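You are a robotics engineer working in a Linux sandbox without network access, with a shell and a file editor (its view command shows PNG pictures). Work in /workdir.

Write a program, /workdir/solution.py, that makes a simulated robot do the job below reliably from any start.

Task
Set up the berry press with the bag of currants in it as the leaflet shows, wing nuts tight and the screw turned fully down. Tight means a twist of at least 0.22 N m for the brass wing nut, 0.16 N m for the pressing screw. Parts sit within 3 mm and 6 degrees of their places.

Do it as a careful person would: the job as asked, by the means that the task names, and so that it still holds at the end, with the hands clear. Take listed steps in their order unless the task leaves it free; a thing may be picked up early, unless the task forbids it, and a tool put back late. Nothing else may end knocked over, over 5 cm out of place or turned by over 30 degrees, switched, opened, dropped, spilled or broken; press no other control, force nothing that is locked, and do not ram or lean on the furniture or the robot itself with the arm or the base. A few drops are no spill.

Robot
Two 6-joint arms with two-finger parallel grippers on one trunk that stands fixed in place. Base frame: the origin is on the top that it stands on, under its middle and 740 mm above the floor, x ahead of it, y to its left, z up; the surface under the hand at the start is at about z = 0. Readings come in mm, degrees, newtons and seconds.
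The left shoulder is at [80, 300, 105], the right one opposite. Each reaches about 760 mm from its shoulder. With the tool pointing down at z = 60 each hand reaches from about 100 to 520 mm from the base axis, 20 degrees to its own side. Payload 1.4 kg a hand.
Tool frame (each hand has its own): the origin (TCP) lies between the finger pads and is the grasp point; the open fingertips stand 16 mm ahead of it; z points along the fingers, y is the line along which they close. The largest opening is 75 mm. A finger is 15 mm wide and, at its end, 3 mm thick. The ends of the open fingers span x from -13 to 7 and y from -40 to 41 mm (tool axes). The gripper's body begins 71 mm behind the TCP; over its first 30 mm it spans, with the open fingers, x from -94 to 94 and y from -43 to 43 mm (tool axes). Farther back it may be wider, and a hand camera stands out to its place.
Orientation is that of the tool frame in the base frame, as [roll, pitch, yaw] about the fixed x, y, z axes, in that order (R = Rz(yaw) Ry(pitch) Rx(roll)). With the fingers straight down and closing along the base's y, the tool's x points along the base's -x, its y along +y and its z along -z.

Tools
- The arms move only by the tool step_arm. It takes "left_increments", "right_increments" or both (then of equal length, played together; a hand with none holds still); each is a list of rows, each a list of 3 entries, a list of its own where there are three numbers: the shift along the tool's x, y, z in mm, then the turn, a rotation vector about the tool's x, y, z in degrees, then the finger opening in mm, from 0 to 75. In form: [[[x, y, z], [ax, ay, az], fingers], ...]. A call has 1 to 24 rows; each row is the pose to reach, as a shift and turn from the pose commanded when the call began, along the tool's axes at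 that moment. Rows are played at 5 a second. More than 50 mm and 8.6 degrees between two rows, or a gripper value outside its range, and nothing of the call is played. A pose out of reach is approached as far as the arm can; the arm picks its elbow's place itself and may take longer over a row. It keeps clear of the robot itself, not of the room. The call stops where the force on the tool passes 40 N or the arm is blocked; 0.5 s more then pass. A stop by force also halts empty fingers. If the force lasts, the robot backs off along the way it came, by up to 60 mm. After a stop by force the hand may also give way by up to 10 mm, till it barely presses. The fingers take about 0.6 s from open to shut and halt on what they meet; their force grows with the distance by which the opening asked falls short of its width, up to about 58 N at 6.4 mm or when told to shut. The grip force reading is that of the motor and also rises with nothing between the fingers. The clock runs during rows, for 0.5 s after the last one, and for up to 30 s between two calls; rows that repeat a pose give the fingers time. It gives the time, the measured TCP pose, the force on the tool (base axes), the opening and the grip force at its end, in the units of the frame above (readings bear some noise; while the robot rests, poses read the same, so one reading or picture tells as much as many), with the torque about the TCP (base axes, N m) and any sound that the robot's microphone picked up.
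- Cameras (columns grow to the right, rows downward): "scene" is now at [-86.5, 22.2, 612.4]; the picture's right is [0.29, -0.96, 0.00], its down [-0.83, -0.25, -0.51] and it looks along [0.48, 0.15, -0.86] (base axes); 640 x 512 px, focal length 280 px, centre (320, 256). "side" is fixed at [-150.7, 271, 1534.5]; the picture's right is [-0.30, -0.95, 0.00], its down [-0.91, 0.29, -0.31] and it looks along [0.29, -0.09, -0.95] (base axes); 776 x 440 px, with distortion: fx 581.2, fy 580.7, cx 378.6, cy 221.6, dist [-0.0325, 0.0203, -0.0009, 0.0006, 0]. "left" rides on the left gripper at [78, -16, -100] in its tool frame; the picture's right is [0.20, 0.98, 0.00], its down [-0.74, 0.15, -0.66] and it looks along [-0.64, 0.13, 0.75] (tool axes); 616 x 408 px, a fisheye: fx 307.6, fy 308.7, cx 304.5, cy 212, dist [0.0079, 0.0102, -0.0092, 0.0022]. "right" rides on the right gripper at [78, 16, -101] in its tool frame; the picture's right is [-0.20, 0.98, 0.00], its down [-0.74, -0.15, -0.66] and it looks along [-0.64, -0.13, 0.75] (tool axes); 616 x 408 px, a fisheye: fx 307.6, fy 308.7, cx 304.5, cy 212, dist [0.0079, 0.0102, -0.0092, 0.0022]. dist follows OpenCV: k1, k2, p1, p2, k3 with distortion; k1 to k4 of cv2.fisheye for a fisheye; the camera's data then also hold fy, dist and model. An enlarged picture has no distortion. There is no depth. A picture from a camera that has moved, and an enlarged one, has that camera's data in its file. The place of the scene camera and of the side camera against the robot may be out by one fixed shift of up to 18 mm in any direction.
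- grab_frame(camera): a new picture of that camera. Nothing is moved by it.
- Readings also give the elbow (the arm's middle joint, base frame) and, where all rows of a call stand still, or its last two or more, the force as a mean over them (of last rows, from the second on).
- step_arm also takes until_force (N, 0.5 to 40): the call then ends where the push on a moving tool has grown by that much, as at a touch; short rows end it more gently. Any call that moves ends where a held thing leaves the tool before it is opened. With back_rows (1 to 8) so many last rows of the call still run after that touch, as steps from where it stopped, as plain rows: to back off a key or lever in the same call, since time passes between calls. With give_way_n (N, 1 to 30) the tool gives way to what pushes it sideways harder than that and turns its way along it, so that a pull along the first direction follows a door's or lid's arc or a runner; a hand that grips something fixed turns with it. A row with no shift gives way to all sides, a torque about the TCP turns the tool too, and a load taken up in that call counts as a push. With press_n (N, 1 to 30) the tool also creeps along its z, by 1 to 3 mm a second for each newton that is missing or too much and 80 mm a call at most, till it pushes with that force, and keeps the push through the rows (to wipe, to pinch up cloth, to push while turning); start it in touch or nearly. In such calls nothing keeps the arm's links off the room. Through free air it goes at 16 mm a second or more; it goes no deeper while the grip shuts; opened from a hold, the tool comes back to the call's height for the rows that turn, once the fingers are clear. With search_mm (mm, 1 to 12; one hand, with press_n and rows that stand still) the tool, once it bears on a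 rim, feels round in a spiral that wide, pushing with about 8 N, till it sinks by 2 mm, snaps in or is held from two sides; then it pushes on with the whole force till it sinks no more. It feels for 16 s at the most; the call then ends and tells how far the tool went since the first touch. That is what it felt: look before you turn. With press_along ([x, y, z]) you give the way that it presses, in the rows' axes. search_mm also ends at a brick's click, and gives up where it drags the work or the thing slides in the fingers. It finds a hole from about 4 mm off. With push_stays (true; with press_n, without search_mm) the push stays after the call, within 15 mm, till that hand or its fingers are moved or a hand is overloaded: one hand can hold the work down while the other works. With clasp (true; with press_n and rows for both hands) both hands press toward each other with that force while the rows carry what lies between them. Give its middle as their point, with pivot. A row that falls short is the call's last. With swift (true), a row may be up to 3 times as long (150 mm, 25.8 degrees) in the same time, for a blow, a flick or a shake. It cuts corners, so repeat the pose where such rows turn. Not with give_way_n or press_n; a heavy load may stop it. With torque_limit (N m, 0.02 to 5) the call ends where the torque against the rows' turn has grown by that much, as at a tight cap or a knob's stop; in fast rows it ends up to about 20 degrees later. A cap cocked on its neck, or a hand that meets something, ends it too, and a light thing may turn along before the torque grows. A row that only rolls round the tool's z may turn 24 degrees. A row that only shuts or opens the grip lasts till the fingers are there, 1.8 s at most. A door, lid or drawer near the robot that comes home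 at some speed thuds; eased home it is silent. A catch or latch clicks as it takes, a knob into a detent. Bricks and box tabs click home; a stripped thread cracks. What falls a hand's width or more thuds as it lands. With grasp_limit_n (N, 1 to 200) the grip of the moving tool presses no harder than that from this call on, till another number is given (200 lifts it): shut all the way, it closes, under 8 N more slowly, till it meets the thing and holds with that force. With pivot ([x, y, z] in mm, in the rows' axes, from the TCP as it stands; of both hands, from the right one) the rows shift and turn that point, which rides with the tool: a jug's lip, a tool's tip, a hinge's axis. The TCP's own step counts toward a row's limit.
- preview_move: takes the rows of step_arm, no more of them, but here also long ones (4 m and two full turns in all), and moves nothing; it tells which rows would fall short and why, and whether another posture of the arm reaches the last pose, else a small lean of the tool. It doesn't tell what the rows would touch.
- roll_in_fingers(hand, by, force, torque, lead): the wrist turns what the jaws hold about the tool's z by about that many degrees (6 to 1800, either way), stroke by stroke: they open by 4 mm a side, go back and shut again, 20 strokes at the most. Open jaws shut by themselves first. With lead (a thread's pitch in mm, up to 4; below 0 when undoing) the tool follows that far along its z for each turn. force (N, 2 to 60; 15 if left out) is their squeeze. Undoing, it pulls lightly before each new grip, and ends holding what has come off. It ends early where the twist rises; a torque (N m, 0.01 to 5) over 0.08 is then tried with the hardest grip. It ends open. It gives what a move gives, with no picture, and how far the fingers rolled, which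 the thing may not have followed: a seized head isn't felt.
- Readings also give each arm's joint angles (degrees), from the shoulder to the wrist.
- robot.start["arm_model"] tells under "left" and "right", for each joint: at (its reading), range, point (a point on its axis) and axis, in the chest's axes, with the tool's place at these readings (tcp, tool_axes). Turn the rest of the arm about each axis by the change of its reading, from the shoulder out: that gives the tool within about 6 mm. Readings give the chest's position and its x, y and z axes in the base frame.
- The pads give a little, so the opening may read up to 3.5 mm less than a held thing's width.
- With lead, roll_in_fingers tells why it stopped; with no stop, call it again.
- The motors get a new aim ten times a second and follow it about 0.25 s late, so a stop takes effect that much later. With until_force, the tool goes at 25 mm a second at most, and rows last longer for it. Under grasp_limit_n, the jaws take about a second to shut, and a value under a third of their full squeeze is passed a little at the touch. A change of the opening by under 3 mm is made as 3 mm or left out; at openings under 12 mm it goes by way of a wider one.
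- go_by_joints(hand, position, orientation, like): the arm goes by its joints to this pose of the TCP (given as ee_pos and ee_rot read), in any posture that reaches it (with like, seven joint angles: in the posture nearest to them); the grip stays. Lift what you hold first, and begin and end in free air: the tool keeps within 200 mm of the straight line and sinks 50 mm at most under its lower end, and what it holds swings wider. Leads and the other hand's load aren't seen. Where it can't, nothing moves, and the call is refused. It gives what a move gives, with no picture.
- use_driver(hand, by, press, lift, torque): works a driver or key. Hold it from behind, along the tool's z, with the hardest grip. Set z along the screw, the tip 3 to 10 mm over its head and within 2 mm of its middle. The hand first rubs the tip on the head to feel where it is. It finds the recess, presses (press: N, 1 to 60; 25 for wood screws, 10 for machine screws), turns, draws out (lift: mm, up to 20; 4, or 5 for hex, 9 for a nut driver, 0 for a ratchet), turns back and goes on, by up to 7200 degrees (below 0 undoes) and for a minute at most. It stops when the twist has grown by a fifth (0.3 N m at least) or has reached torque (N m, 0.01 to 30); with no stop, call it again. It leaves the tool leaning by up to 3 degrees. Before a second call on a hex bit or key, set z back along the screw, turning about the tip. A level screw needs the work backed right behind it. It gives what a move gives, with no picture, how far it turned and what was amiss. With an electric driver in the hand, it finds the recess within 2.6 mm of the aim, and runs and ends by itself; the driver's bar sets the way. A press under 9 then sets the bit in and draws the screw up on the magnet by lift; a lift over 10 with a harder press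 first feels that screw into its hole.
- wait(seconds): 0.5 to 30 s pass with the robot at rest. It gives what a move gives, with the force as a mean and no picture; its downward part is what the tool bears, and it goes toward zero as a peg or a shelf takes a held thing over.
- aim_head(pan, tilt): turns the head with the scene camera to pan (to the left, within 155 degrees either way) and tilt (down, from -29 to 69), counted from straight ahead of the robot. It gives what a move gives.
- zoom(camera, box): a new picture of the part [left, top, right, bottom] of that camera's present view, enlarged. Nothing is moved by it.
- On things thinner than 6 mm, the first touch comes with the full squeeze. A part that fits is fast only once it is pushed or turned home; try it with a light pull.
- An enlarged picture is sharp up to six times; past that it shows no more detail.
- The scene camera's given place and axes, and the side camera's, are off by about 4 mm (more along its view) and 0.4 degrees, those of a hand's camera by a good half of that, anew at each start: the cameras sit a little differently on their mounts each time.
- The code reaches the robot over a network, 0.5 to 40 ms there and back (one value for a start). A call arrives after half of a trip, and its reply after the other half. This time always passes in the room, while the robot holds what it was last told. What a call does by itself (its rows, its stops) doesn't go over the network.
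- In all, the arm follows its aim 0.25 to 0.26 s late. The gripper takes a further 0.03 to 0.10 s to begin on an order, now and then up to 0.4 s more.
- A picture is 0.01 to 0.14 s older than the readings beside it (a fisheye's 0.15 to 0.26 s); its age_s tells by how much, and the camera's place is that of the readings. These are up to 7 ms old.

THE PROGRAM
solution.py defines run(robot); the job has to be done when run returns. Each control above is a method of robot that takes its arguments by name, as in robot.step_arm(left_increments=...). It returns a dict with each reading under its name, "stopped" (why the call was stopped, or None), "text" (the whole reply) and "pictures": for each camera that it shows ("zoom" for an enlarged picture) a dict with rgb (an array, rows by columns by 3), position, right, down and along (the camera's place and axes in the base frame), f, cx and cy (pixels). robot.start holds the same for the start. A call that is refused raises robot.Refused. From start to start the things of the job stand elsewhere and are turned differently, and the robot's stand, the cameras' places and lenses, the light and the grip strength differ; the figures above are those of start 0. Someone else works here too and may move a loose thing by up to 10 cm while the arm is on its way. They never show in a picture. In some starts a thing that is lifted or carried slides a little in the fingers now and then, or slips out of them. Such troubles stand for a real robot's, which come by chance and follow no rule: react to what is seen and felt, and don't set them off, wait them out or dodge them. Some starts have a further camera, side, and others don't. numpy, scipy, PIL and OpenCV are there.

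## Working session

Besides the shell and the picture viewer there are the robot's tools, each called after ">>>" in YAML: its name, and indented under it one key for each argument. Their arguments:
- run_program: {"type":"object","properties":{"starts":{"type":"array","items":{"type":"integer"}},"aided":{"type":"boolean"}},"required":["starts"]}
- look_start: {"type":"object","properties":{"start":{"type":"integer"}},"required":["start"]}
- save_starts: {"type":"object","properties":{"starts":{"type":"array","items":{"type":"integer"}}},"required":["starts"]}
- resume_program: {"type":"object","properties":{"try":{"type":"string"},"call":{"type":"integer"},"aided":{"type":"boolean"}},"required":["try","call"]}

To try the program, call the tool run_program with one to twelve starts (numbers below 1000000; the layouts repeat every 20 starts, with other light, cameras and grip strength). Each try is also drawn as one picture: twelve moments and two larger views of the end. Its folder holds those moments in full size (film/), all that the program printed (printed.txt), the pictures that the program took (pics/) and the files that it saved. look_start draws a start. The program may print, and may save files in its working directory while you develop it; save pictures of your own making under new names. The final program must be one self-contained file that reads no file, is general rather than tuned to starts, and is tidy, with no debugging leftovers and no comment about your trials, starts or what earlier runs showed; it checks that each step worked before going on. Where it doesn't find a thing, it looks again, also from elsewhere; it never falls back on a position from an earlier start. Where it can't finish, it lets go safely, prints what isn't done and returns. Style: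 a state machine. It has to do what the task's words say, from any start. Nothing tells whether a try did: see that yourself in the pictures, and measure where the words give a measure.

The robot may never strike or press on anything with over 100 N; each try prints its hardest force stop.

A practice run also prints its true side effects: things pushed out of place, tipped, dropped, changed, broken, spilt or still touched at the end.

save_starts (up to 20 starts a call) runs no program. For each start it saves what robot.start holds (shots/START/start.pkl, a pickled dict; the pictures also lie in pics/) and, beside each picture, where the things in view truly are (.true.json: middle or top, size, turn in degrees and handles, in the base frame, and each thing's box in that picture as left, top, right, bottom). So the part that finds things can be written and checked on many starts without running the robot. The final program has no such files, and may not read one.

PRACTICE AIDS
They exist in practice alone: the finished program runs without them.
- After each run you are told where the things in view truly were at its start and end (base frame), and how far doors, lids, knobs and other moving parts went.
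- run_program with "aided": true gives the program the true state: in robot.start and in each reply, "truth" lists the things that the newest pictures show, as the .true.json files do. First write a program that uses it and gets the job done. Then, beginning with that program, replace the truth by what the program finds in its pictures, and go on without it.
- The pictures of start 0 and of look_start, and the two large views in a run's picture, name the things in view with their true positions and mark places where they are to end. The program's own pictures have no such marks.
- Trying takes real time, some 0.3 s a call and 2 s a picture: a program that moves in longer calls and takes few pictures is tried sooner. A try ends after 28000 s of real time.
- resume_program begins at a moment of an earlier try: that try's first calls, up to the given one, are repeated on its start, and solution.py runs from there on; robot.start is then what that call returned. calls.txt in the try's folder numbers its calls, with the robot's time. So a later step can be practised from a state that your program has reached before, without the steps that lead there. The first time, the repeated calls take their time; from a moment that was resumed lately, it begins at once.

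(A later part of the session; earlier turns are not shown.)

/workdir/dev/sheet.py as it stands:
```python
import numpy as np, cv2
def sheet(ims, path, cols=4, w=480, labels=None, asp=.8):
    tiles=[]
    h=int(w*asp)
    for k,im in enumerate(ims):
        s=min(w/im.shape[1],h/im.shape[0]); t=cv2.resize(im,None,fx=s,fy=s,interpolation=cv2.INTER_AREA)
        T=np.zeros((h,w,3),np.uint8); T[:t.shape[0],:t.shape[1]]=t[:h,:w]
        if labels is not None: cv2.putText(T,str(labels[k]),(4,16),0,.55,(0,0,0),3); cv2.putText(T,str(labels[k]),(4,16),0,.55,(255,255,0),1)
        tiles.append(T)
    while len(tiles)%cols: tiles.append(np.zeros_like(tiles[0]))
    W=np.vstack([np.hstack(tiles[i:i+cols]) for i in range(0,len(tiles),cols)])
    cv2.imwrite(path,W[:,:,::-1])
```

View /workdir/runs/030_start28/film.png

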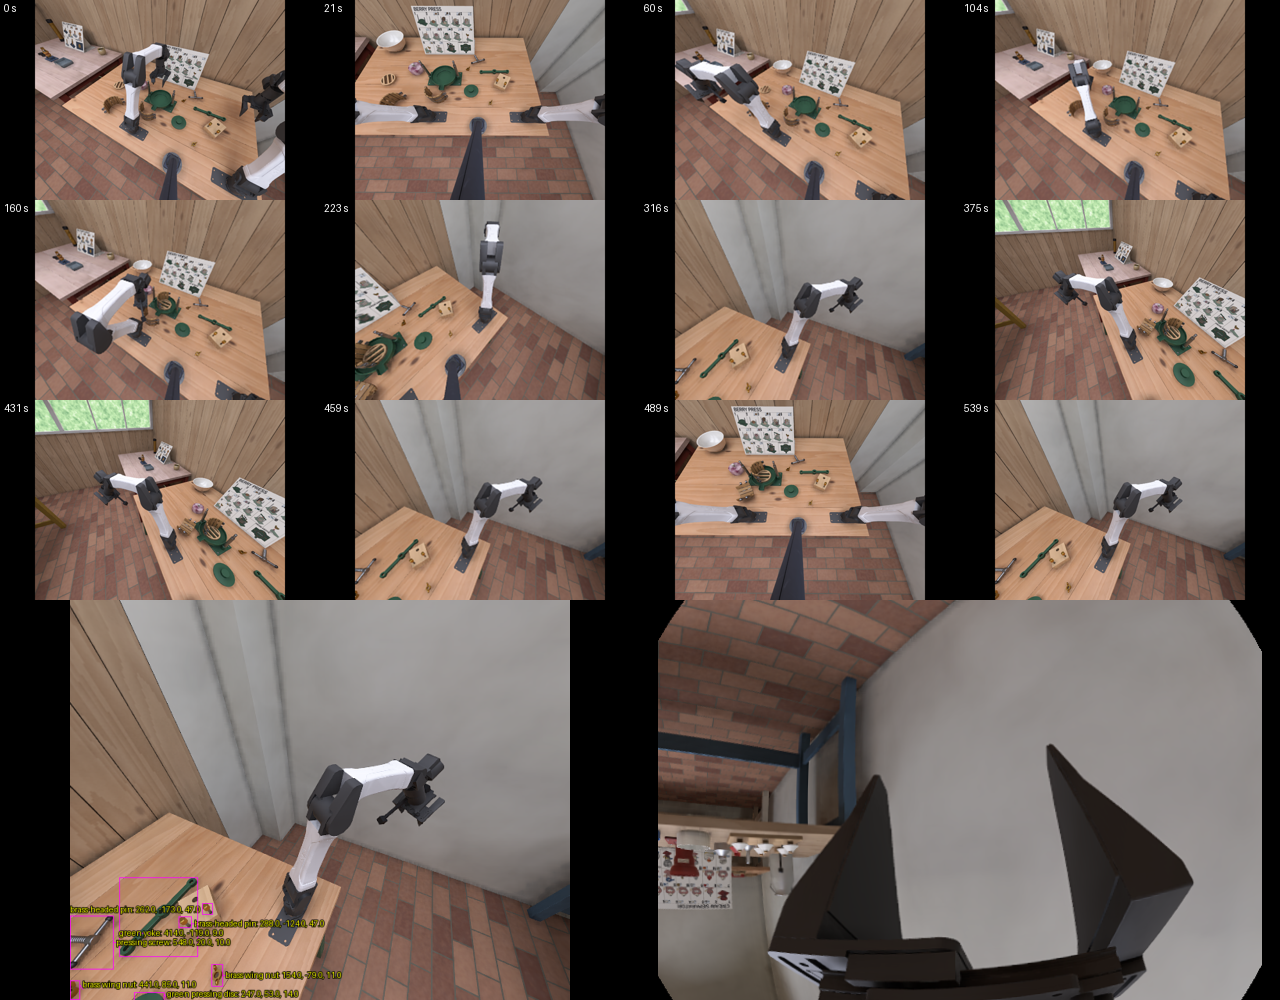

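```bash
cd /workdir/dev; W=230 ./tr 030_start29 78 126 'half|grid'
```

```text
 => l half 1 OK q0.62 341.1 467.9 0.0
[79 134] >l 5r 3.5 -0.5 19.0 | 0.1 -0.2 -0.0 g22 F 0.0 0.2 1.6 gap 22.0 0.0  => l half 1 OK q0.62 341.1 467.9 0.0
[81 135] >l 3r 0.0 0.0 0.0 g0 grasp_limit_n=60 F -2.2 -2.0 0.0 gap 6.4 51.7 
[82 136] >l 4r -8.7 -0.1 -23.4 g0 F -0.5 -1.0 -3.4 gap 6.4 52.6  => l half 1 OK q0.67 340.6 468.0 23.5
[83 136] == carry | left half half 1
[84 144] >l 24r 50.7 -427.8 -68.5 | 5.1 0.3 -5.9 g0 F -3.2 3.1 -4.9 gap 6.4 52.0 
[85 144] >l 2r -2.0 1.2 9.5 | -2.3 3.1 -1.0 g0 F -3.3 2.6 -4.0 gap 6.4 52.1  => l grid OK q0.79 1.2 -0.2 30.0 -0.2 0.3 179.9 => l half 1 OK q0.65 0.7 8.1 68.0 0.3 -1.1 89.4
[86 144] == fit | left half half 1
[87 146] >l 5r 6.3 -1.6 18.8 | 0.3 0.4 -0.6 g0 F 1.3 -1.2 0.7 gap 6.4 52.1  => l grid OK q0.75 1.1 -0.2 30.0 0.2 -0.2 -180.0 => l half 1 OK q0.65 0.6 6.2 49.7 0.5 -0.6 90.0
[89 147] >l 2r 0.7 -1.5 0.4 | 0.4 0.2 -0.1 g0 F -2.0 0.5 -2.3 gap 6.4 51.8  => l grid OK q0.75 1.1 -0.2 30.0 0.3 -0.2 -179.9 => l half 1 OK q0.64 0.2 3.3 49.4 0.2 0.1 90.2
[91 149] >l 4r 4.1 -1.8 12.0 | 0.1 -0.0 0.1 g0 F -0.4 0.6 0.4 gap 6.4 51.3  => l grid OK q0.76 1.2 -0.4 29.8 0.3 -0.1 -179.7 => l half 1 OK q0.64 0.7 0.9 37.7 0.2 0.1 90.1
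[92 149] == release | left half half 1
[93 150] >l 1r 0.0 0.0 0.0 g22 F 3.4 -1.3 0.7 gap 22.3 0.1 
[94 152] >l 5r -5.8 -3.5 -38.9 | 0.4 -0.2 -0.1 g22 F -1.7 1.3 -2.4 gap 22.3 0.2 
[94 152] == check | left half half 1 => l half 1 OK q0.63 1.1 1.2 36.4 0.1 -0.4 90.3
[95 152] == plan | right half half 1
[95 152] == approach | right half half 2 left lean 16 w6.4 cost 1.9 final True
[96 155] >l 12r 258.3 89.4 -53.3 | 6.7 6.0 28.3 g22 F 0.4 -0.5 -0.2 gap 22.3 0.1  => l half 2 OK q0.65 100.2 174.7 0.0
[97 155] == grasp | right half half 2
[98 157] >l 4r 1.9 4.4 22.0 | -0.4 -0.6 0.2 g22 F -0.8 -1.1 -0.2 gap 22.3 0.0  => l half 2 OK q0.62 100.3 174.5 0.0
[100 159] >l 5r 0.8 0.5 18.4 | 0.2 -0.3 0.1 g22 F -1.5 -0.3 1.1 gap 22.3 0.0  => l half 2 OK q0.63 100.3 174.6 0.0
[102 160] >l 3r 0.0 0.0 0.0 g0 grasp_limit_n=60 F -0.7 2.1 1.6 gap 6.4 51.7 
[103 162] >l 4r -6.1 -2.6 -24.1 g0 F 0.5 0.3 -4.0 gap 6.4 51.4  => l half 2 OK q0.64 99.5 172.7 24.2
[104 162] == carry | right half half 2
[105 167] >l 20r -257.9 -51.3 29.4 | 9.7 -2.3 36.8 g0 F -2.2 2.7 0.7 gap 6.4 51.9  => l half 1 OK q0.57 3.3 0.6 38.4 0.9 1.0 90.6 => l half 2 OK q0.66 3.5 -10.6 69.9 2.3 -0.6 -89.2
[106 167] == fit | right half half 2
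[107 170] >l 6r 3.0 0.9 26.2 | 1.9 0.2 -0.5 g0 F -4.9 -1.6 12.2 gap 9.0 52.2  => l half 1 OK q0.62 0.9 0.6 37.8 0.7 0.7 90.7 => l half 2 OK q0.49 -0.4 -6.2 71.5 12.8 10.7 -85.7
[109 172] >l 5r 13.7 10.4 11.0 | 10.7 -11.1 1.3 g0 F -2.7 2.2 20.0 gap 8.4 51.9  => l half 1 OK q0.60 -1.5 1.9 37.5 0.6 0.5 86.3 => l half 2 OK q0.66 5.6 -21.1 37.5 -0.4 0.4 -90.5
[111 173] >l 2r -1.5 0.1 -0.3 | 0.0 -0.3 0.0 g0 F -5.1 2.1 18.4 gap 8.7 51.3 
[112 175] >l 6r -15.4 -7.9 -22.4 g0 F -0.6 1.7 -1.4 gap 6.4 51.7 
[113 176] >l 3r 10.3 -4.4 -5.7 | 1.4 0.5 2.9 g0 F 3.7 -1.6 -0.4 gap 6.4 52.0 
[113 176] !! Trouble the half does not go into its place
[113 176] == recover | right half half 2 => l half 1 OK q0.59 -1.4 2.2 37.4 0.6 0.5 86.2 => l half 2 NO q0.45 8.4 -5.1 54.9 3.0 1.6 -94.0
[114 176] == carry | right half half 2
[115 183] >l 24r -25.9 -23.3 -50.8 | 2.6 -6.9 -0.8 g0 F -3.7 2.1 -3.7 gap 6.4 51.1 
[116 185] >l 6r 24.3 11.5 39.2 | -0.5 4.9 -0.1 g0 F 0.3 -0.5 1.6 gap 6.4 52.1  => l half 1 OK q0.60 -2.1 2.9 37.3 0.5 0.4 84.5 => l half 2 NO q0.35 -11.1 -16.4 65.2 -1.4 0.8 -93.8
[117 185] !! Trouble the half is not to be seen in the fingers
[117 185] == recover | right half half 2 => l half 1 OK q0.60 -2.3 3.2 37.3 0.5 0.4 84.0 => l half 2 NO q0.39 -11.0 -16.4 65.0 -1.4 0.8 -93.8
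[118 185] == carry | right half half 2
[119 191] >l 18r 0.7 4.8 -0.7 | -0.2 0.1 2.6 g0 F -3.6 2.2 -3.8 gap 6.4 52.3  => l half 1 OK q0.59 -2.2 3.3 37.3 0.5 0.4 84.1 => l half 2 NO q0.41 -6.7 -13.2 64.0 -0.1 0.4 -95.9
[120 191] !! Trouble the half is not to be seen in the fingers
[120 191] == recover | right half half 2 => l half 1 OK q0.60 -2.3 3.4 37.4 0.5 0.4 84.2 => l half 2 NO q0.37 -6.8 -13.2 64.1 -0.1 0.4 -95.9
[121 191] == set_aside | right half half 2
[121 191] == carry | right half half 2
[122 200] >l 24r 181.3 241.9 -220.2 | -45.6 -25.1 -52.3 g0 F 2.1 1.1 0.4 gap 6.4 51.9 
[123 201] >l 6r 65.2 111.0 -30.5 | -14.0 2.7 -19.5 g0 F 2.1 2.3 0.6 gap 6.4 51.8  => l half 2 NO q0.42 292.6 494.4 20.7
[124 201] !! Trouble the half is not to be seen in the fingers
[124 201] == recover | right half half 2 => l half 2 NO q0.42 292.6 494.4 20.7
[125 201] == carry | right half half 2
[126 203] >l 4r -6.1 3.4 -2.6 | -0.4 -0.5 -0.6 g0 F 0.0 0.4 -2.3 gap 6.4 52.3 
```

```bash
cd /workdir/dev; W=250 ./tr 030_start35 160 308 'half|pin' | grep -vE "== (grasp|release|fit|carry)" | sed 's/ | -*0\.[0-9] -*0\.[0-9] -*0\.[0-9] g/ g/; s/ OK q/ q/g; s/ gap \([0-9.]*\) [0-9.]* / g\1/' | cut -c1-215
```

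```text
[160 242] >r 23r -93.6 -215.3 -17.3 | 5.0 1.3 10.5 g0 F -3.8 -1.1 -3.5 g6.2 => r half 2 q0.62 1.1 -1.2 36.2 0.2 -0.1 90.0 => r half 1 q0.65 1.3 -13.9 60.0 5.7 0.5 -90.1
[162 244] >r 5r -0.4 -1.0 21.1 | 1.1 5.3 -0.5 g0 F -3.0 -3.9 2.5 g6.4 => r half 2 q0.58 0.2 -2.6 36.1 0.3 0.1 88.4 => r half 1 q0.60 -3.4 -10.4 50.3 1.5 7.6 -89.6
[164 245] >r 3r 4.9 2.4 1.7 | 6.8 0.3 1.5 g0 F 4.8 -1.9 6.4 g7.1 => r half 2 q0.63 -0.1 -3.0 36.0 0.2 0.1 87.7 => r half 1 NO q0.46 1.9 -26.9 37.1 -0.7 -0.8 -91.5
[166 246] >r 2r 0.7 3.3 -1.8 g0 F 2.5 -0.7 3.2 g7.1 => r half 2 q0.62 -0.6 -2.9 36.0 0.2 0.1 87.3 => r half 1 NO q0.38 1.7 -25.8 37.0 -0.3 -0.9 -91.8
[168 248] >r 2r 1.2 2.7 -1.5 g0 F 5.0 -0.5 5.1 g7.0 => r half 2 q0.60 -1.3 -2.4 36.0 0.2 0.1 86.3 => r half 1 NO q0.32 1.5 -24.1 37.6 0.2 -1.0 -92.3
[170 249] >r 2r 2.1 2.5 -1.0 | -0.5 0.4 1.2 g0 F -2.4 -3.7 0.3 g6.9 => r half 2 q0.62 -2.3 -1.5 36.0 0.2 0.1 83.7 => r half 1 NO q0.34 0.3 -21.4 39.3 0.2 -0.5 -93.9
[172 251] >r 2r 4.6 2.5 -0.1 | -0.2 0.5 2.4 g0 F 5.3 -0.6 4.9 g6.8 => r half 2 q0.58 -2.5 -1.4 36.1 0.2 0.1 82.0 => r half 1 NO q0.39 -0.1 -19.8 39.2 0.6 -0.5 -95.8
[174 252] >r 2r 5.0 1.5 -0.4 | -0.2 0.8 2.0 g0 F 5.9 -1.1 5.7 g6.8 => r half 2 q0.60 -2.5 -0.6 36.1 0.2 0.1 79.3 => r half 1 NO q0.41 0.3 -21.2 38.2 0.7 -1.1 -98.0
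[176 254] >r 6r -3.2 -4.4 -25.2 g0 F 0.4 -0.2 -0.2 g0.0stopped in row 4 (right hand): the held thing left the tool; the commanded pose is now the measured one 
[177 255] >r 3r -2.1 -3.1 -8.8 | 1.4 -0.1 2.1 g0 F 2.6 0.9 0.1 g0.0
[177 255] !! Trouble the half does not go into its place
[177 255] == recover | right half half 1
[178 256] > wait r seconds=1 F 0.8 -0.4 1.0 g0.0
[178 256] == hunt | right half half 1
[179 259] >r 8r 33.7 58.8 -63.8 | 6.1 -11.4 -20.2 g0 F 2.2 1.4 2.4 g0.0 => r half 1 q0.57 -3.2 -7.1 36.6 0.0 -0.3 -99.7
[180 259] == plan | right half half 1
[180 259] == approach | left half half 2 right lean 24 w6.4 cost 1.3 final True
[181 261] >r 7r -59.7 51.7 31.1 | -9.8 -11.8 24.4 g22 F -0.7 -0.8 -1.4 g22.0 => r half 2 q0.57 -2.3 -0.5 36.1 0.1 0.1 79.2
[183 263] >r 5r 8.3 1.4 22.7 g22 F 0.5 0.6 1.7 g22.0 => r half 2 q0.56 -2.3 -0.4 36.2 0.2 0.1 79.1
[185 264] >r 5r 5.3 -1.2 18.5 g22 F -0.9 0.5 1.2 g22.0 => r half 2 q0.57 -2.2 -0.3 36.2 0.2 0.1 79.1
[187 266] >r 3r 0.0 0.0 0.0 g0 grasp_limit_n=60 F -1.7 -0.1 2.6 g6.4 => r half 2 q0.55 -2.6 -0.2 36.8 0.2 0.1 78.5
[189 268] >r 4r 7.0 -3.1 -3.2 | -4.6 -0.3 -10.2 g0 F -3.9 -1.8 0.9 g6.4 => r half 2 q0.55 1.6 3.1 37.1 0.4 -0.2 89.1
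[191 269] >r 2r 2.7 -0.9 -1.1 g0 F 1.5 3.3 4.4 g6.4 => r half 2 q0.56 1.5 2.9 37.1 0.3 -0.3 89.7
[193 270] >r 2r 2.0 -0.7 -0.8 g0 F 1.2 2.5 1.8 g6.4 => r half 2 q0.55 0.4 2.1 37.4 0.2 -0.3 89.8
[195 271] >r 2r 1.0 -0.6 -0.2 g0 F 0.8 3.0 2.4 g6.4 => r half 2 q0.56 0.2 2.0 37.2 0.2 -0.3 90.5
[197 272] >r 2r 0.4 -0.9 0.1 g0 F -0.3 0.2 0.8 g6.4 => r half 2 q0.55 0.1 1.8 37.1 0.3 -0.3 90.4
[199 274] >r 2r 0.3 -0.6 0.1 g0 F -0.5 3.2 -0.7 g6.4 => r half 2 q0.55 0.0 1.2 37.0 0.4 -0.3 90.1
[201 275] >r 2r 0.2 -0.1 0.1 g0 F -0.8 -0.6 0.4 g6.4 => r half 2 q0.55 0.1 1.5 36.9 0.4 -0.3 90.3
[203 276] >r 2r 0.3 -0.0 0.1 g0 F -0.9 0.1 1.7 g6.4 => r half 2 q0.55 0.1 1.2 36.9 0.4 -0.3 90.1
[205 277] >r 1r 0.0 0.0 0.0 g22 F 0.5 -1.0 0.8 g22.4
[206 279] >r 5r -8.6 -2.8 -38.5 g22 F -0.7 -0.8 -0.1 g22.4
[206 279] == check | left half half 2 => r half 2 q0.60 -0.1 0.3 37.1 -0.2 -0.0 90.0
[207 279] == plan | right half half 2
[207 279] == approach | right half half 1 right lean 8 w6.4 cost 1.1 final True
[208 281] >r 8r 11.3 -115.6 2.6 | 2.8 15.9 9.0 g22 F 1.0 -0.8 1.5 g22.4 => r half 1 q0.64 -3.6 -7.2 36.9 0.2 -0.3 -99.4
[210 283] >r 4r 2.9 1.3 22.9 g22 F -1.9 0.2 -0.9 g22.4 => r half 1 q0.61 -3.7 -7.2 37.0 0.2 -0.4 -99.2
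[212 284] >r 5r 1.2 0.8 18.6 g22 F 1.5 0.1 1.3 g22.4 => r half 1 q0.62 -3.8 -7.2 36.9 0.2 -0.3 -99.1
[214 286] >r 3r 0.0 -0.0 0.0 g0 grasp_limit_n=60 F 3.8 0.6 1.2 g6.4 => r half 2 q0.63 0.6 0.4 36.7 -0.2 -0.1 90.2 => r half 1 q0.63 -3.0 -8.0 37.4 0.4 -0.4 -99.3
[216 288] >r 5r -16.9 5.3 4.2 | -1.6 0.2 -9.5 g0 F -2.3 -1.6 0.1 g6.4 => r half 2 q0.66 0.4 0.3 36.5 -0.1 -0.1 90.2 => r half 1 q0.64 2.4 -1.4 37.1 0.2 -0.2 -90.0
[218 289] >r 2r -0.1 1.9 -0.1 g0 F 3.9 -0.1 5.4 g6.4 => r half 2 q0.64 0.3 0.1 36.3 -0.1 -0.1 90.2 => r half 1 q0.64 2.1 -1.2 36.8 0.2 -0.3 -89.9
[220 290] >r 2r 0.2 1.2 -0.1 g0 F 1.4 0.3 3.1 g6.4 => r half 2 q0.64 0.3 0.1 36.2 -0.0 -0.1 90.2 => r half 1 q0.64 2.1 -1.1 36.8 0.0 -0.4 -89.7
[222 291] >r 2r 0.4 1.0 0.1 g0 F 3.7 -1.0 7.1 g6.4 => r half 2 q0.65 0.2 0.1 36.2 -0.0 -0.1 90.2 => r half 1 q0.63 2.0 -0.9 36.8 0.1 -0.4 -89.7
[224 292] >r 2r 0.5 0.8 0.0 g0 F 4.9 -0.7 6.8 g6.4 => r half 2 q0.66 0.2 0.2 36.2 -0.0 -0.1 90.2 => r half 1 q0.64 1.8 -0.8 36.9 0.2 -0.2 -89.6
[226 293] >r 2r 0.2 0.9 0.0 g0 F 1.4 -1.0 3.1 g6.4 => r half 2 q0.65 0.3 0.2 36.2 -0.0 -0.1 90.2 => r half 1 q0.62 1.7 -0.7 36.8 0.2 -0.2 -89.6
[228 295] >r 2r 0.2 0.8 -0.1 g0 F -0.1 -1.6 2.0 g6.4 => r half 2 q0.64 0.2 0.1 36.1 0.0 -0.0 90.3 => r half 1 q0.63 0.6 0.2 37.1 0.1 -0.2 -89.4
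[230 296] >r 1r -0.0 0.0 0.0 g22 F 2.9 -0.2 0.3 g22.4
[231 297] >r 5r -4.1 -0.2 -38.6 g22 F -3.9 -1.9 -1.0 g22.4
[231 297] == check | right half half 1 => r half 2 q0.61 0.2 0.0 36.2 0.0 -0.0 90.3 => r half 1 q0.62 0.9 0.3 36.6 0.2 -0.2 -89.8
[232 297] == plan | front pin half 1
[232 297] == approach | front pin pin 1 right lean 24 w14.8 cost 1.1 final True
[233 302] >r 16r 407.7 -172.8 -43.5 | 34.0 -7.6 91.9 g29 F 0.2 -1.5 1.7 g28.4 => r pin 1 q0.77 175.2 -576.3 5.8
[235 303] >r 4r -0.4 0.1 21.6 | 0.4 -1.0 0.6 g29 F -0.7 0.3 2.1 g28.4 => r pin 1 q0.78 175.4 -576.4 5.7
[237 305] >r 5r 6.8 -0.1 18.4 g29 F -0.4 -0.4 2.5 g28.4 => r pin 1 q0.83 175.2 -576.5 5.5
[239 306] >r 2r -1.1 -1.3 -0.3 g29 F -1.1 3.2 -0.6 g28.4 => r pin 1 q0.80 175.1 -576.7 5.4
[241 307] >r 3r 0.0 0.0 0.0 g0 grasp_limit_n=60 F 0.6 0.6 -0.5 g13.6
[242 309] >r 6r -21.2 -3.0 -39.6 g0 F -0.5 0.8 -1.5 g13.6 => r pin 1 q0.85 175.3 -581.0 49.8
[244 314] >r 24r 249.3 305.7 -255.9 | -41.4 -2.4 -69.1 g0 F -0.4 -0.6 -0.6 g13.6
[245 315] >r 2r 2.5 0.7 8.4 | 1.7 1.7 0.9 g0 F 1.3 -0.4 0.4 g13.6 => r half 2 q0.59 0.5 0.5 36.2 0.0 -0.0 90.7 => r half 1 q0.58 1.0 -0.1 36.5 0.1 -0.3 -89.9 => r pin 1 q0.53 -77.3 3.8 132.0 0.7 1.2 16.0
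[247 318] >r 5r 3.8 -3.7 12.5 | 1.0 -1.1 0.1 g0 F 2.8 1.8 2.6 g13.6 => r half 2 q0.59 0.7 0.7 36.2 0.0 -0.0 90.9 => r half 1 q0.58 1.1 -0.3 36.4 0.1 -0.3 -89.9 => r pin 1 q0.60 -72.4 0.3 117.7 -0.4 0.8 15.4
[249 320] >r 5r -0.4 -1.6 -1.0 g0 F 0.5 2.2 1.2 g13.6 => r half 2 q0.59 1.0 0.9 36.2 0.0 -0.0 90.9 => r half 1 q0.58 1.2 -0.3 36.4 0.1 -0.2 -89.9 => r pin 1 q0.60 -70.7 -0.9 118.2 -0.2 -0.0 15.4
[251 322] >r 6r 3.7 0.2 7.5 g0 until_force=14 F 1.3 3.1 1.0 g13.6 => r half 2 q0.58 0.9 0.7 36.2 0.0 -0.0 90.8 => r half 1 q0.57 1.2 -0.2 36.4 0.1 -0.2 -89.9 => r pin 1 q0.61 -69.5 -0.7 110.8 -0.0 -0.2 15.3
[253 326] >r 15r 12.3 1.2 23.5 g0 until_force=14 F 1.2 0.9 0.9 g13.6 => r half 2 q0.55 1.0 0.4 36.2 0.0 -0.1 91.3 => r half 1 q0.57 1.0 -0.3 36.3 0.0 -0.2 -89.7 => r pin 1 q0.58 -70.0 -1.7 83.4 -0.4 -0.1 15.2
[255 329] >r 14r 11.2 0.1 21.5 g0 until_force=14 F 0.3 1.3 1.3 g13.6 => r half 2 q0.57 1.0 -0.0 36.2 0.1 -0.1 91.1 => r half 1 q0.52 0.9 -0.4 36.3 0.0 -0.2 -89.4 => r pin 1 q0.62 -71.7 -2.1 60.2 -0.2 -0.2 15.6
[257 331] >r 2r 0.3 1.2 3.6 g0 F 0.8 0.9 2.0 g13.6 => r half 2 q0.56 1.1 -0.0 36.2 0.1 -0.1 91.2 => r half 1 q0.52 0.9 -0.6 36.3 0.0 -0.2 -89.4 => r pin 1 q0.55 -72.0 -2.1 57.4 -0.4 -0.0 15.3
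[259 332] >r 2r -0.4 0.6 0.8 g0 F 1.1 0.2 0.7 g13.6 => r half 2 q0.56 1.1 -0.1 36.2 0.1 -0.0 91.1 => r half 1 q0.51 1.0 -0.6 36.3 -0.0 -0.2 -89.4 => r pin 1 q0.53 -71.9 -1.9 57.0 -0.5 -0.2 15.0
[261 334] >r 2r -0.6 0.3 0.5 g0 F -2.5 -2.1 -2.1 g13.6 => r half 2 q0.58 0.9 -0.1 36.3 0.1 -0.0 91.1 => r half 1 q0.53 1.0 -0.5 36.3 -0.0 -0.2 -89.4 => r pin 1 q0.56 -72.0 -1.7 56.8 -0.6 -0.1 15.0
[263 335] >r 2r -0.5 0.3 0.3 g0 F -1.5 0.6 -0.2 g13.6 => r half 2 q0.59 0.9 0.0 36.3 0.1 -0.0 91.2 => r half 1 q0.50 1.0 -0.5 36.3 -0.0 -0.2 -89.5 => r pin 1 q0.55 -71.9 -1.8 56.6 -0.1 -0.0 14.7
[265 336] >r 2r -0.5 0.9 -0.0 g0 F -2.1 -0.9 -1.1 g13.6 => r half 2 q0.58 0.9 0.2 36.3 0.1 -0.0 91.2 => r half 1 q0.51 1.1 -0.4 36.3 -0.0 -0.2 -89.5 => r pin 1 q0.59 -72.2 -1.5 56.6 -0.1 0.1 14.7
[267 338] >r 2r -0.4 0.9 0.2 g0 F -1.7 -3.3 -2.7 g13.6 => r half 2 q0.59 0.7 0.2 36.3 0.1 -0.0 91.0 => r half 1 q0.50 1.1 -0.3 36.3 -0.0 -0.2 -89.6 => r pin 1 q0.57 -73.1 -1.0 56.4 -0.2 0.6 14.9
[269 339] >r 2r -0.4 0.5 -0.1 g0 F -0.1 -0.3 -0.5 g13.6 => r half 2 q0.57 1.0 0.6 36.3 0.1 -0.0 91.0 => r half 1 q0.51 1.3 -0.2 36.3 -0.0 -0.2 -89.7 => r pin 1 q0.57 -72.9 -0.4 56.9 -0.1 0.3 14.9
[271 341] >r 1r 0.0 0.0 0.0 g29 F 0.4 -1.2 -0.5 g28.6
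[272 342] >r 5r -12.5 1.4 -38.2 g29 F 0.6 0.2 -1.5 g28.6
[272 342] == check | front pin pin 1 => r half 2 q0.62 0.8 0.7 36.3 0.2 -0.0 90.8 => r half 1 q0.58 1.4 -0.1 36.3 -0.0 -0.2 -89.8 => r pin 1 q0.55 -70.7 0.2 52.6 0.1 -0.3 15.2
[274 344] >r 7r -21.1 -34.6 -16.9 | 7.7 10.7 -32.6 g29 F -1.7 -1.6 -2.7 g28.6 => r half 2 q0.57 0.3 0.8 36.3 0.2 -0.0 90.5 => r half 1 q0.58 1.2 0.1 36.3 -0.0 -0.2 -90.1 => r pin 1 q0.58 -70.4 0.1 52.6 -0.2 -0.5 15.
[275 344] == plan | back pin pin 1
[275 344] == approach | back pin pin 2 right lean 24 w14.8 cost 1.2 final True
[276 349] >r 19r 382.0 -118.5 20.3 | 34.8 12.9 112.9 g29 F 1.0 -1.5 1.3 g28.6 => r pin 2 q0.75 149.3 -525.1 5.9
[278 351] >r 4r 10.2 -0.3 20.9 | -0.3 0.2 1.1 g29 F 0.6 -2.2 1.6 g28.6 => r pin 2 q0.79 149.1 -525.3 5.7
[280 352] >r 5r 5.9 0.1 18.3 g29 F -0.5 1.1 0.6 g28.6 => r pin 2 q0.84 148.9 -525.6 5.6
[282 353] >r 2r 0.2 -0.3 1.2 g29 F 0.7 0.7 0.4 g28.6 => r pin 2 q0.84 148.9 -525.8 5.5
[284 355] >r 3r 0.0 -0.0 0.0 g0 grasp_limit_n=60 F -0.1 0.9 0.4 g13.5
[285 357] >r 6r -21.9 -1.8 -39.3 g0 F -0.5 1.4 -2.9 g13.5 => r pin 2 q0.83 149.7 -530.8 50.0
[287 362] >r 24r 222.3 361.9 -251.2 | -44.1 -3.1 -64.5 g0 F 3.1 1.5 2.3 g13.5
[288 363] >r 3r 10.1 1.7 16.0 | 2.2 5.8 -2.0 g0 F -2.6 -1.5 -2.0 g13.5 => r half 2 q0.60 0.2 0.4 36.3 0.2 -0.0 90.4 => r half 1 q0.72 1.1 0.5 36.3 -0.0 -0.2 -89.7 => r pin 2 q0.82 74.4 3.3 130.8 0.8 0.3 0.1
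[290 365] >r 5r 7.8 -0.8 8.6 g0 F 3.8 1.7 1.7 g13.5 => r half 2 q0.61 0.1 0.2 36.3 0.2 -0.0 90.2 => r half 1 q0.69 1.0 0.6 36.3 -0.0 -0.2 -89.4 => r pin 2 q0.74 68.7 2.2 116.9 -0.1 0.9 0.4
[292 367] >r 5r -2.3 -1.5 -0.8 g0 F 2.4 1.7 0.8 g13.5 => r half 2 q0.60 0.2 0.1 36.3 0.2 -0.0 90.2 => r half 1 q0.69 0.9 0.4 36.3 -0.0 -0.2 -89.1 => r pin 2 q0.73 72.1 1.8 119.1 -0.2 -0.2 0.5
[294 369] >r 6r 4.0 -1.0 8.2 g0 until_force=14 F 1.8 2.4 7.1 g13.5 => r half 2 q0.56 0.0 -0.1 36.3 0.2 -0.0 90.2 => r half 1 q0.67 1.1 0.2 36.3 -0.0 -0.2 -89.0 => r pin 2 q0.76 75.2 1.5 111.8 -0.3 -1.1 0.6
[296 372] >r 15r 12.3 -1.1 24.3 g0 until_force=14 F 4.2 -0.9 10.8 g13.4 => r half 2 q0.60 -6.4 4.9 36.3 0.2 -0.0 88.9 => r half 1 q0.57 0.1 0.6 36.2 -0.0 -0.2 -88.6 => r pin 2 q0.70 73.2 3.3 118.7 0.4 19.8 -0.1
[298 375] >r 8r 6.3 3.6 11.1 | 0.5 -27.7 1.5 g0 until_force=14 F 5.0 -0.5 8.8 g13.4 => r half 2 q0.63 -1.6 3.2 36.3 0.2 -0.0 88.9 => r half 1 q0.55 0.0 1.4 36.2 -0.0 -0.2 -87.7 => r pin 2 q0.64 110.4 1.6 105.9 0.3 -
[300 377] >r 6r 2.0 3.3 -8.1 | -1.1 -3.2 1.5 g0 until_force=14 F 6.3 0.4 7.1 g13.4 => r half 2 q0.75 -2.2 5.7 36.3 0.2 -0.0 90.6 => r half 1 q0.58 -3.5 0.8 36.2 -0.0 -0.2 -84.1 => r pin 2 q0.64 482.6 -149.9 100.4
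[302 380] >r 8r -38.3 -0.6 3.2 | 1.1 -8.2 2.8 g0 F -0.7 -0.9 -0.5 g13.4
[303 380] >r 2r -5.3 0.5 -2.3 g0 F -0.6 -0.6 -3.1 g13.4
[304 383] >r 12r -19.0 5.2 -39.1 | -3.9 20.5 -2.8 g0 F -1.8 -2.3 -4.0 g13.4
[304 383] !! Trouble the pin does not go into its place
[304 383] == recover | back pin pin 2 => r half 2 q0.62 -0.5 15.2 36.3 0.2 -0.0 99.3 => r half 1 NO q0.30 -3.4 1.2 36.2 -0.0 -0.2 -84.1 => r pin 2 q0.65 66.6 7.4 126.5 -0.2 4.3 3.9
[306 386] >r 9r 0.9 8.8 -6.3 | -2.8 -4.1 -2.5 g0 F 0.5 0.1 1.3 g13.4 => r half 2 q0.58 -0.2 15.0 36.3 0.2 -0.0 99.5 => r half 1 NO q0.28 -3.4 1.2 36.2 -0.0 -0.2 -84.1 => r pin 2 q0.63 62.7 17.9 132.5 0.1 4.6 7.6
[307 386] !! Trouble the lugs are not in line
[307 386] == recover | back pin pin 2 => r half 2 q0.68 -0.1 15.0 36.3 0.2 -0.0 99.7 => r half 1 NO q0.28 -3.4 1.2 36.2 -0.0 -0.2 -84.1 => r pin 2 q0.73 52.1 15.6 134.2 -0.6 8.0 8.6
```

```bash
cd /workdir/dev; ls /workdir/runs/030_start35/ov | awk -F_ '$1>=289 && $1<=300' | tr '\n' ' '; cat crop.py | head -20; W=260 ./lg 030_start35 289 297 'see . press'
```

```text
0289_half1_ok.jpg 0289_half2_ok.jpg 0289_pin2_ok.jpg 0291_half1_ok.jpg 0291_half2_ok.jpg 0291_pin2_ok.jpg 0293_half1_ok.jpg 0293_half2_ok.jpg 0293_pin2_ok.jpg 0295_half1_ok.jpg 0295_half2_ok.jpg 0295_pin2_ok.jpg 0297_half1_ok.jpg 0297_half2_ok.jpg 0297_pin2_ok.jpg 0297_press_no.jpg 0299_half1_ok.jpg 0299_half2_ok.jpg 0299_pin2_ok.jpg 0299_press_no.jpg import sys,glob,cv2
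from sheet import sheet
run=sys.argv[1]; x0,y0,x1,y1=map(int,sys.argv[2].split(',')); fs=[]
cols=3;w=460
for a in sys.argv[3:]:
    if a.startswith('c='): cols=int(a[2:]); continue
    if a.startswith('w='): w=int(a[2:]); continue
    n,_,k=a.partition(':')
    fs+=sorted(glob.glob(f'/workdir/runs/{run}/ov/{int(n):04d}_{k}*.jpg'))[:1]
sheet([cv2.imread(f)[y0:y1,x0:x1,::-1] for f in fs],'/workdir/m.png',min(cols,len(fs)),w,[f.split('/')[-1] for f in fs],asp=(y1-y0)/(x1-x0))
[289 363] see r half 2 OK q0.60 n107 inn -0.8 0.6 0.7 -0.4 -0.5 -0.1 | press 0.2 0.4 36.3 0.2 -0.0 90.4
[289 363] see r half 1 OK q0.72 n269 inn -0.6 -0.0 0.0 0.6 0.1 1.1 | press 1.1 0.5 36.3 -0.0 -0.2 -89.7
[289 363] see r pin 2 OK q0.82 n105 inn 3.2 1.2 -3.3 0.2 1.1 0.2 | press 74.4 3.3 130.8 0.8 0.3 0.1
[289 363] == fit | back pin pin 2 wall 639
[290 365] >r 5r 7.8 -0.8 8.6 | 0.5 -0.3 -0.5 g0 @ 408.1 -139.4 216.5 F 3.8 1.7 1.7 M 0.04 0.06 0.02 gap 13.5 53.2 
[291 365] see r half 2 OK q0.61 n152 inn 0.0 0.4 0.4 0.3 -0.1 -0.1 | press 0.1 0.2 36.3 0.2 -0.0 90.2
[291 365] see r half 1 OK q0.69 n321 inn 0.3 0.5 -0.8 0.5 -0.1 0.7 | press 1.0 0.6 36.3 -0.0 -0.2 -89.4
[291 365] see r pin 2 OK q0.74 n101 inn -0.1 0.3 0.6 -0.5 0.2 -0.3 | press 68.7 2.2 116.9 -0.1 0.9 0.4
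[292 367] >r 5r -2.3 -1.5 -0.8 | -0.1 -0.8 0.1 g0 @ 409.6 -139.9 219.0 F 2.4 1.7 0.8 M 0.02 0.04 0.01 gap 13.5 53.3 
[293 367] see r half 2 OK q0.60 n136 inn -0.2 0.2 0.5 -0.1 -0.3 0.1 | press 0.2 0.1 36.3 0.2 -0.0 90.2
[293 367] see r half 1 OK q0.69 n310 inn 0.5 0.2 -0.6 0.0 -0.0 0.5 | press 0.9 0.4 36.3 -0.0 -0.2 -89.1
[293 367] see r pin 2 OK q0.73 n107 inn 0.9 0.2 -0.6 -0.3 -0.1 0.1 | press 72.1 1.8 119.1 -0.2 -0.2 0.5
[294 369] >r 6r 4.0 -1.0 8.2 | -0.2 0.2 0.0 g0 until_force=14 @ 411.9 -141.3 211.5 F 1.8 2.4 7.1 M -0.01 0.11 -0.01 gap 13.5 52.4 
[295 369] see r half 2 OK q0.56 n144 inn -0.4 0.1 -0.1 -0.6 -0.1 -0.2 | press 0.0 -0.1 36.3 0.2 -0.0 90.2
[295 369] see r half 1 OK q0.67 n329 inn 0.5 0.6 -0.3 0.1 0.0 0.1 | press 1.1 0.2 36.3 -0.0 -0.2 -89.0
[295 369] see r pin 2 OK q0.76 n100 inn 0.4 -0.0 0.2 -0.7 -1.1 -0.1 | press 75.2 1.5 111.8 -0.3 -1.1 0.6
[296 372] >r 15r 12.3 -1.1 24.3 | -0.2 0.8 0.2 g0 until_force=14 @ 440.8 -138.5 200.6 F 4.2 -0.9 10.8 M -0.08 0.12 0.07 gap 13.4 53.3 
[297 372] see r half 2 OK q0.60 n30 inn 5.5 6.8 1.1 0.1 0.2 -1.6 | press -6.4 4.9 36.3 0.2 -0.0 88.9
[297 372] see r half 1 OK q0.57 n142 inn -2.3 -5.4 -1.2 -0.0 -1.6 0.1 | press 0.1 0.6 36.2 -0.0 -0.2 -88.6
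[297 372] see r pin 2 OK q0.70 n110 inn -27.3 0.7 9.9 -0.7 28.4 -0.2 | press 73.2 3.3 118.7 0.4 19.8 -0.1
```

```bash
cd /workdir/dev; python3 crop.py 030_start35 140,60,480,400 291:pin 293:pin 293:half1 295:pin 295:half1 297:pin w=440
```

```text
(no output)
```

View /workdir/m.png

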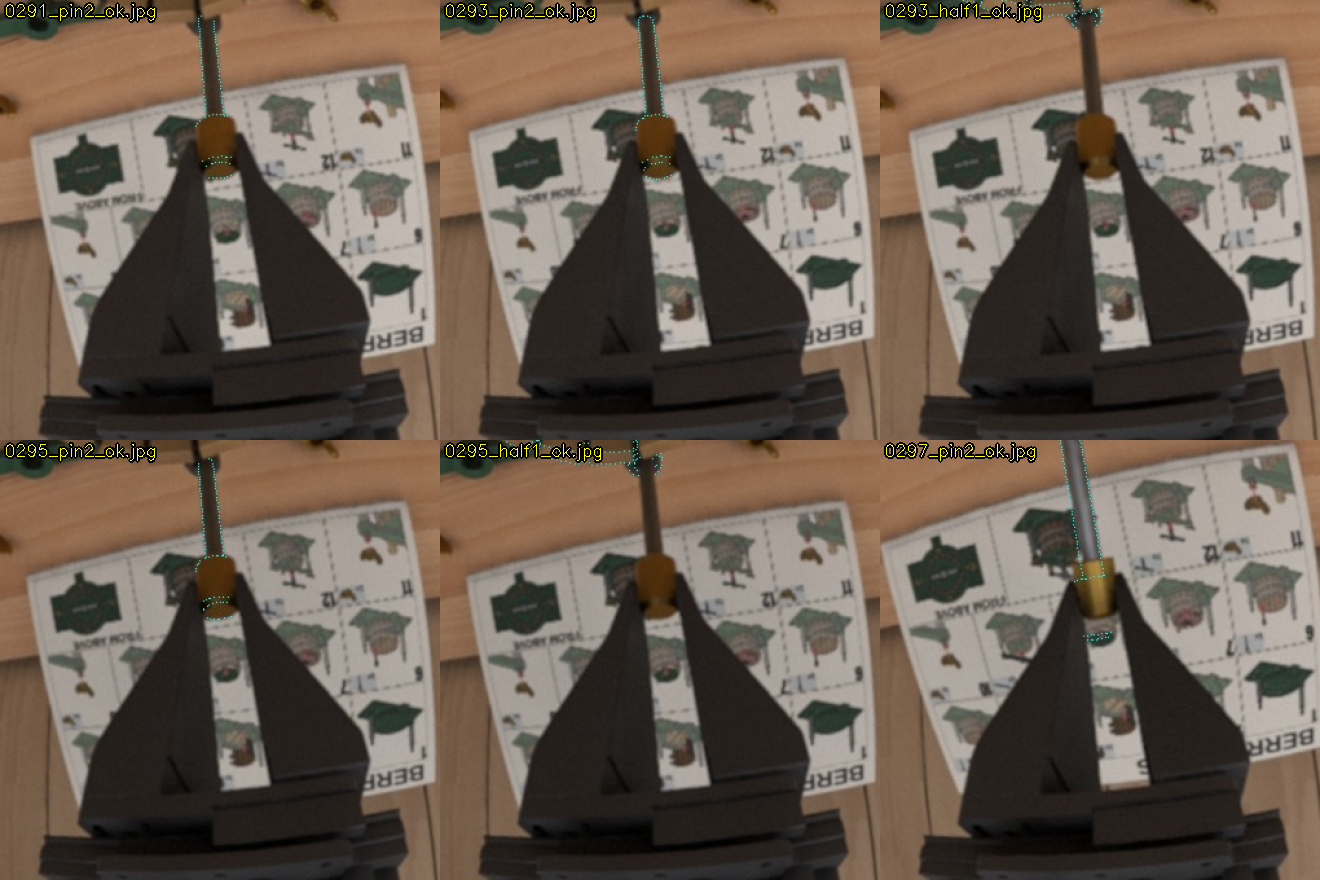

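```bash
cd /workdir/dev; python3 crop.py 030_start35 200,0,400,130 291:half1 293:pin 293:half1 295:pin 295:half1 297:half1 w=440
```

```text
(no output)
```

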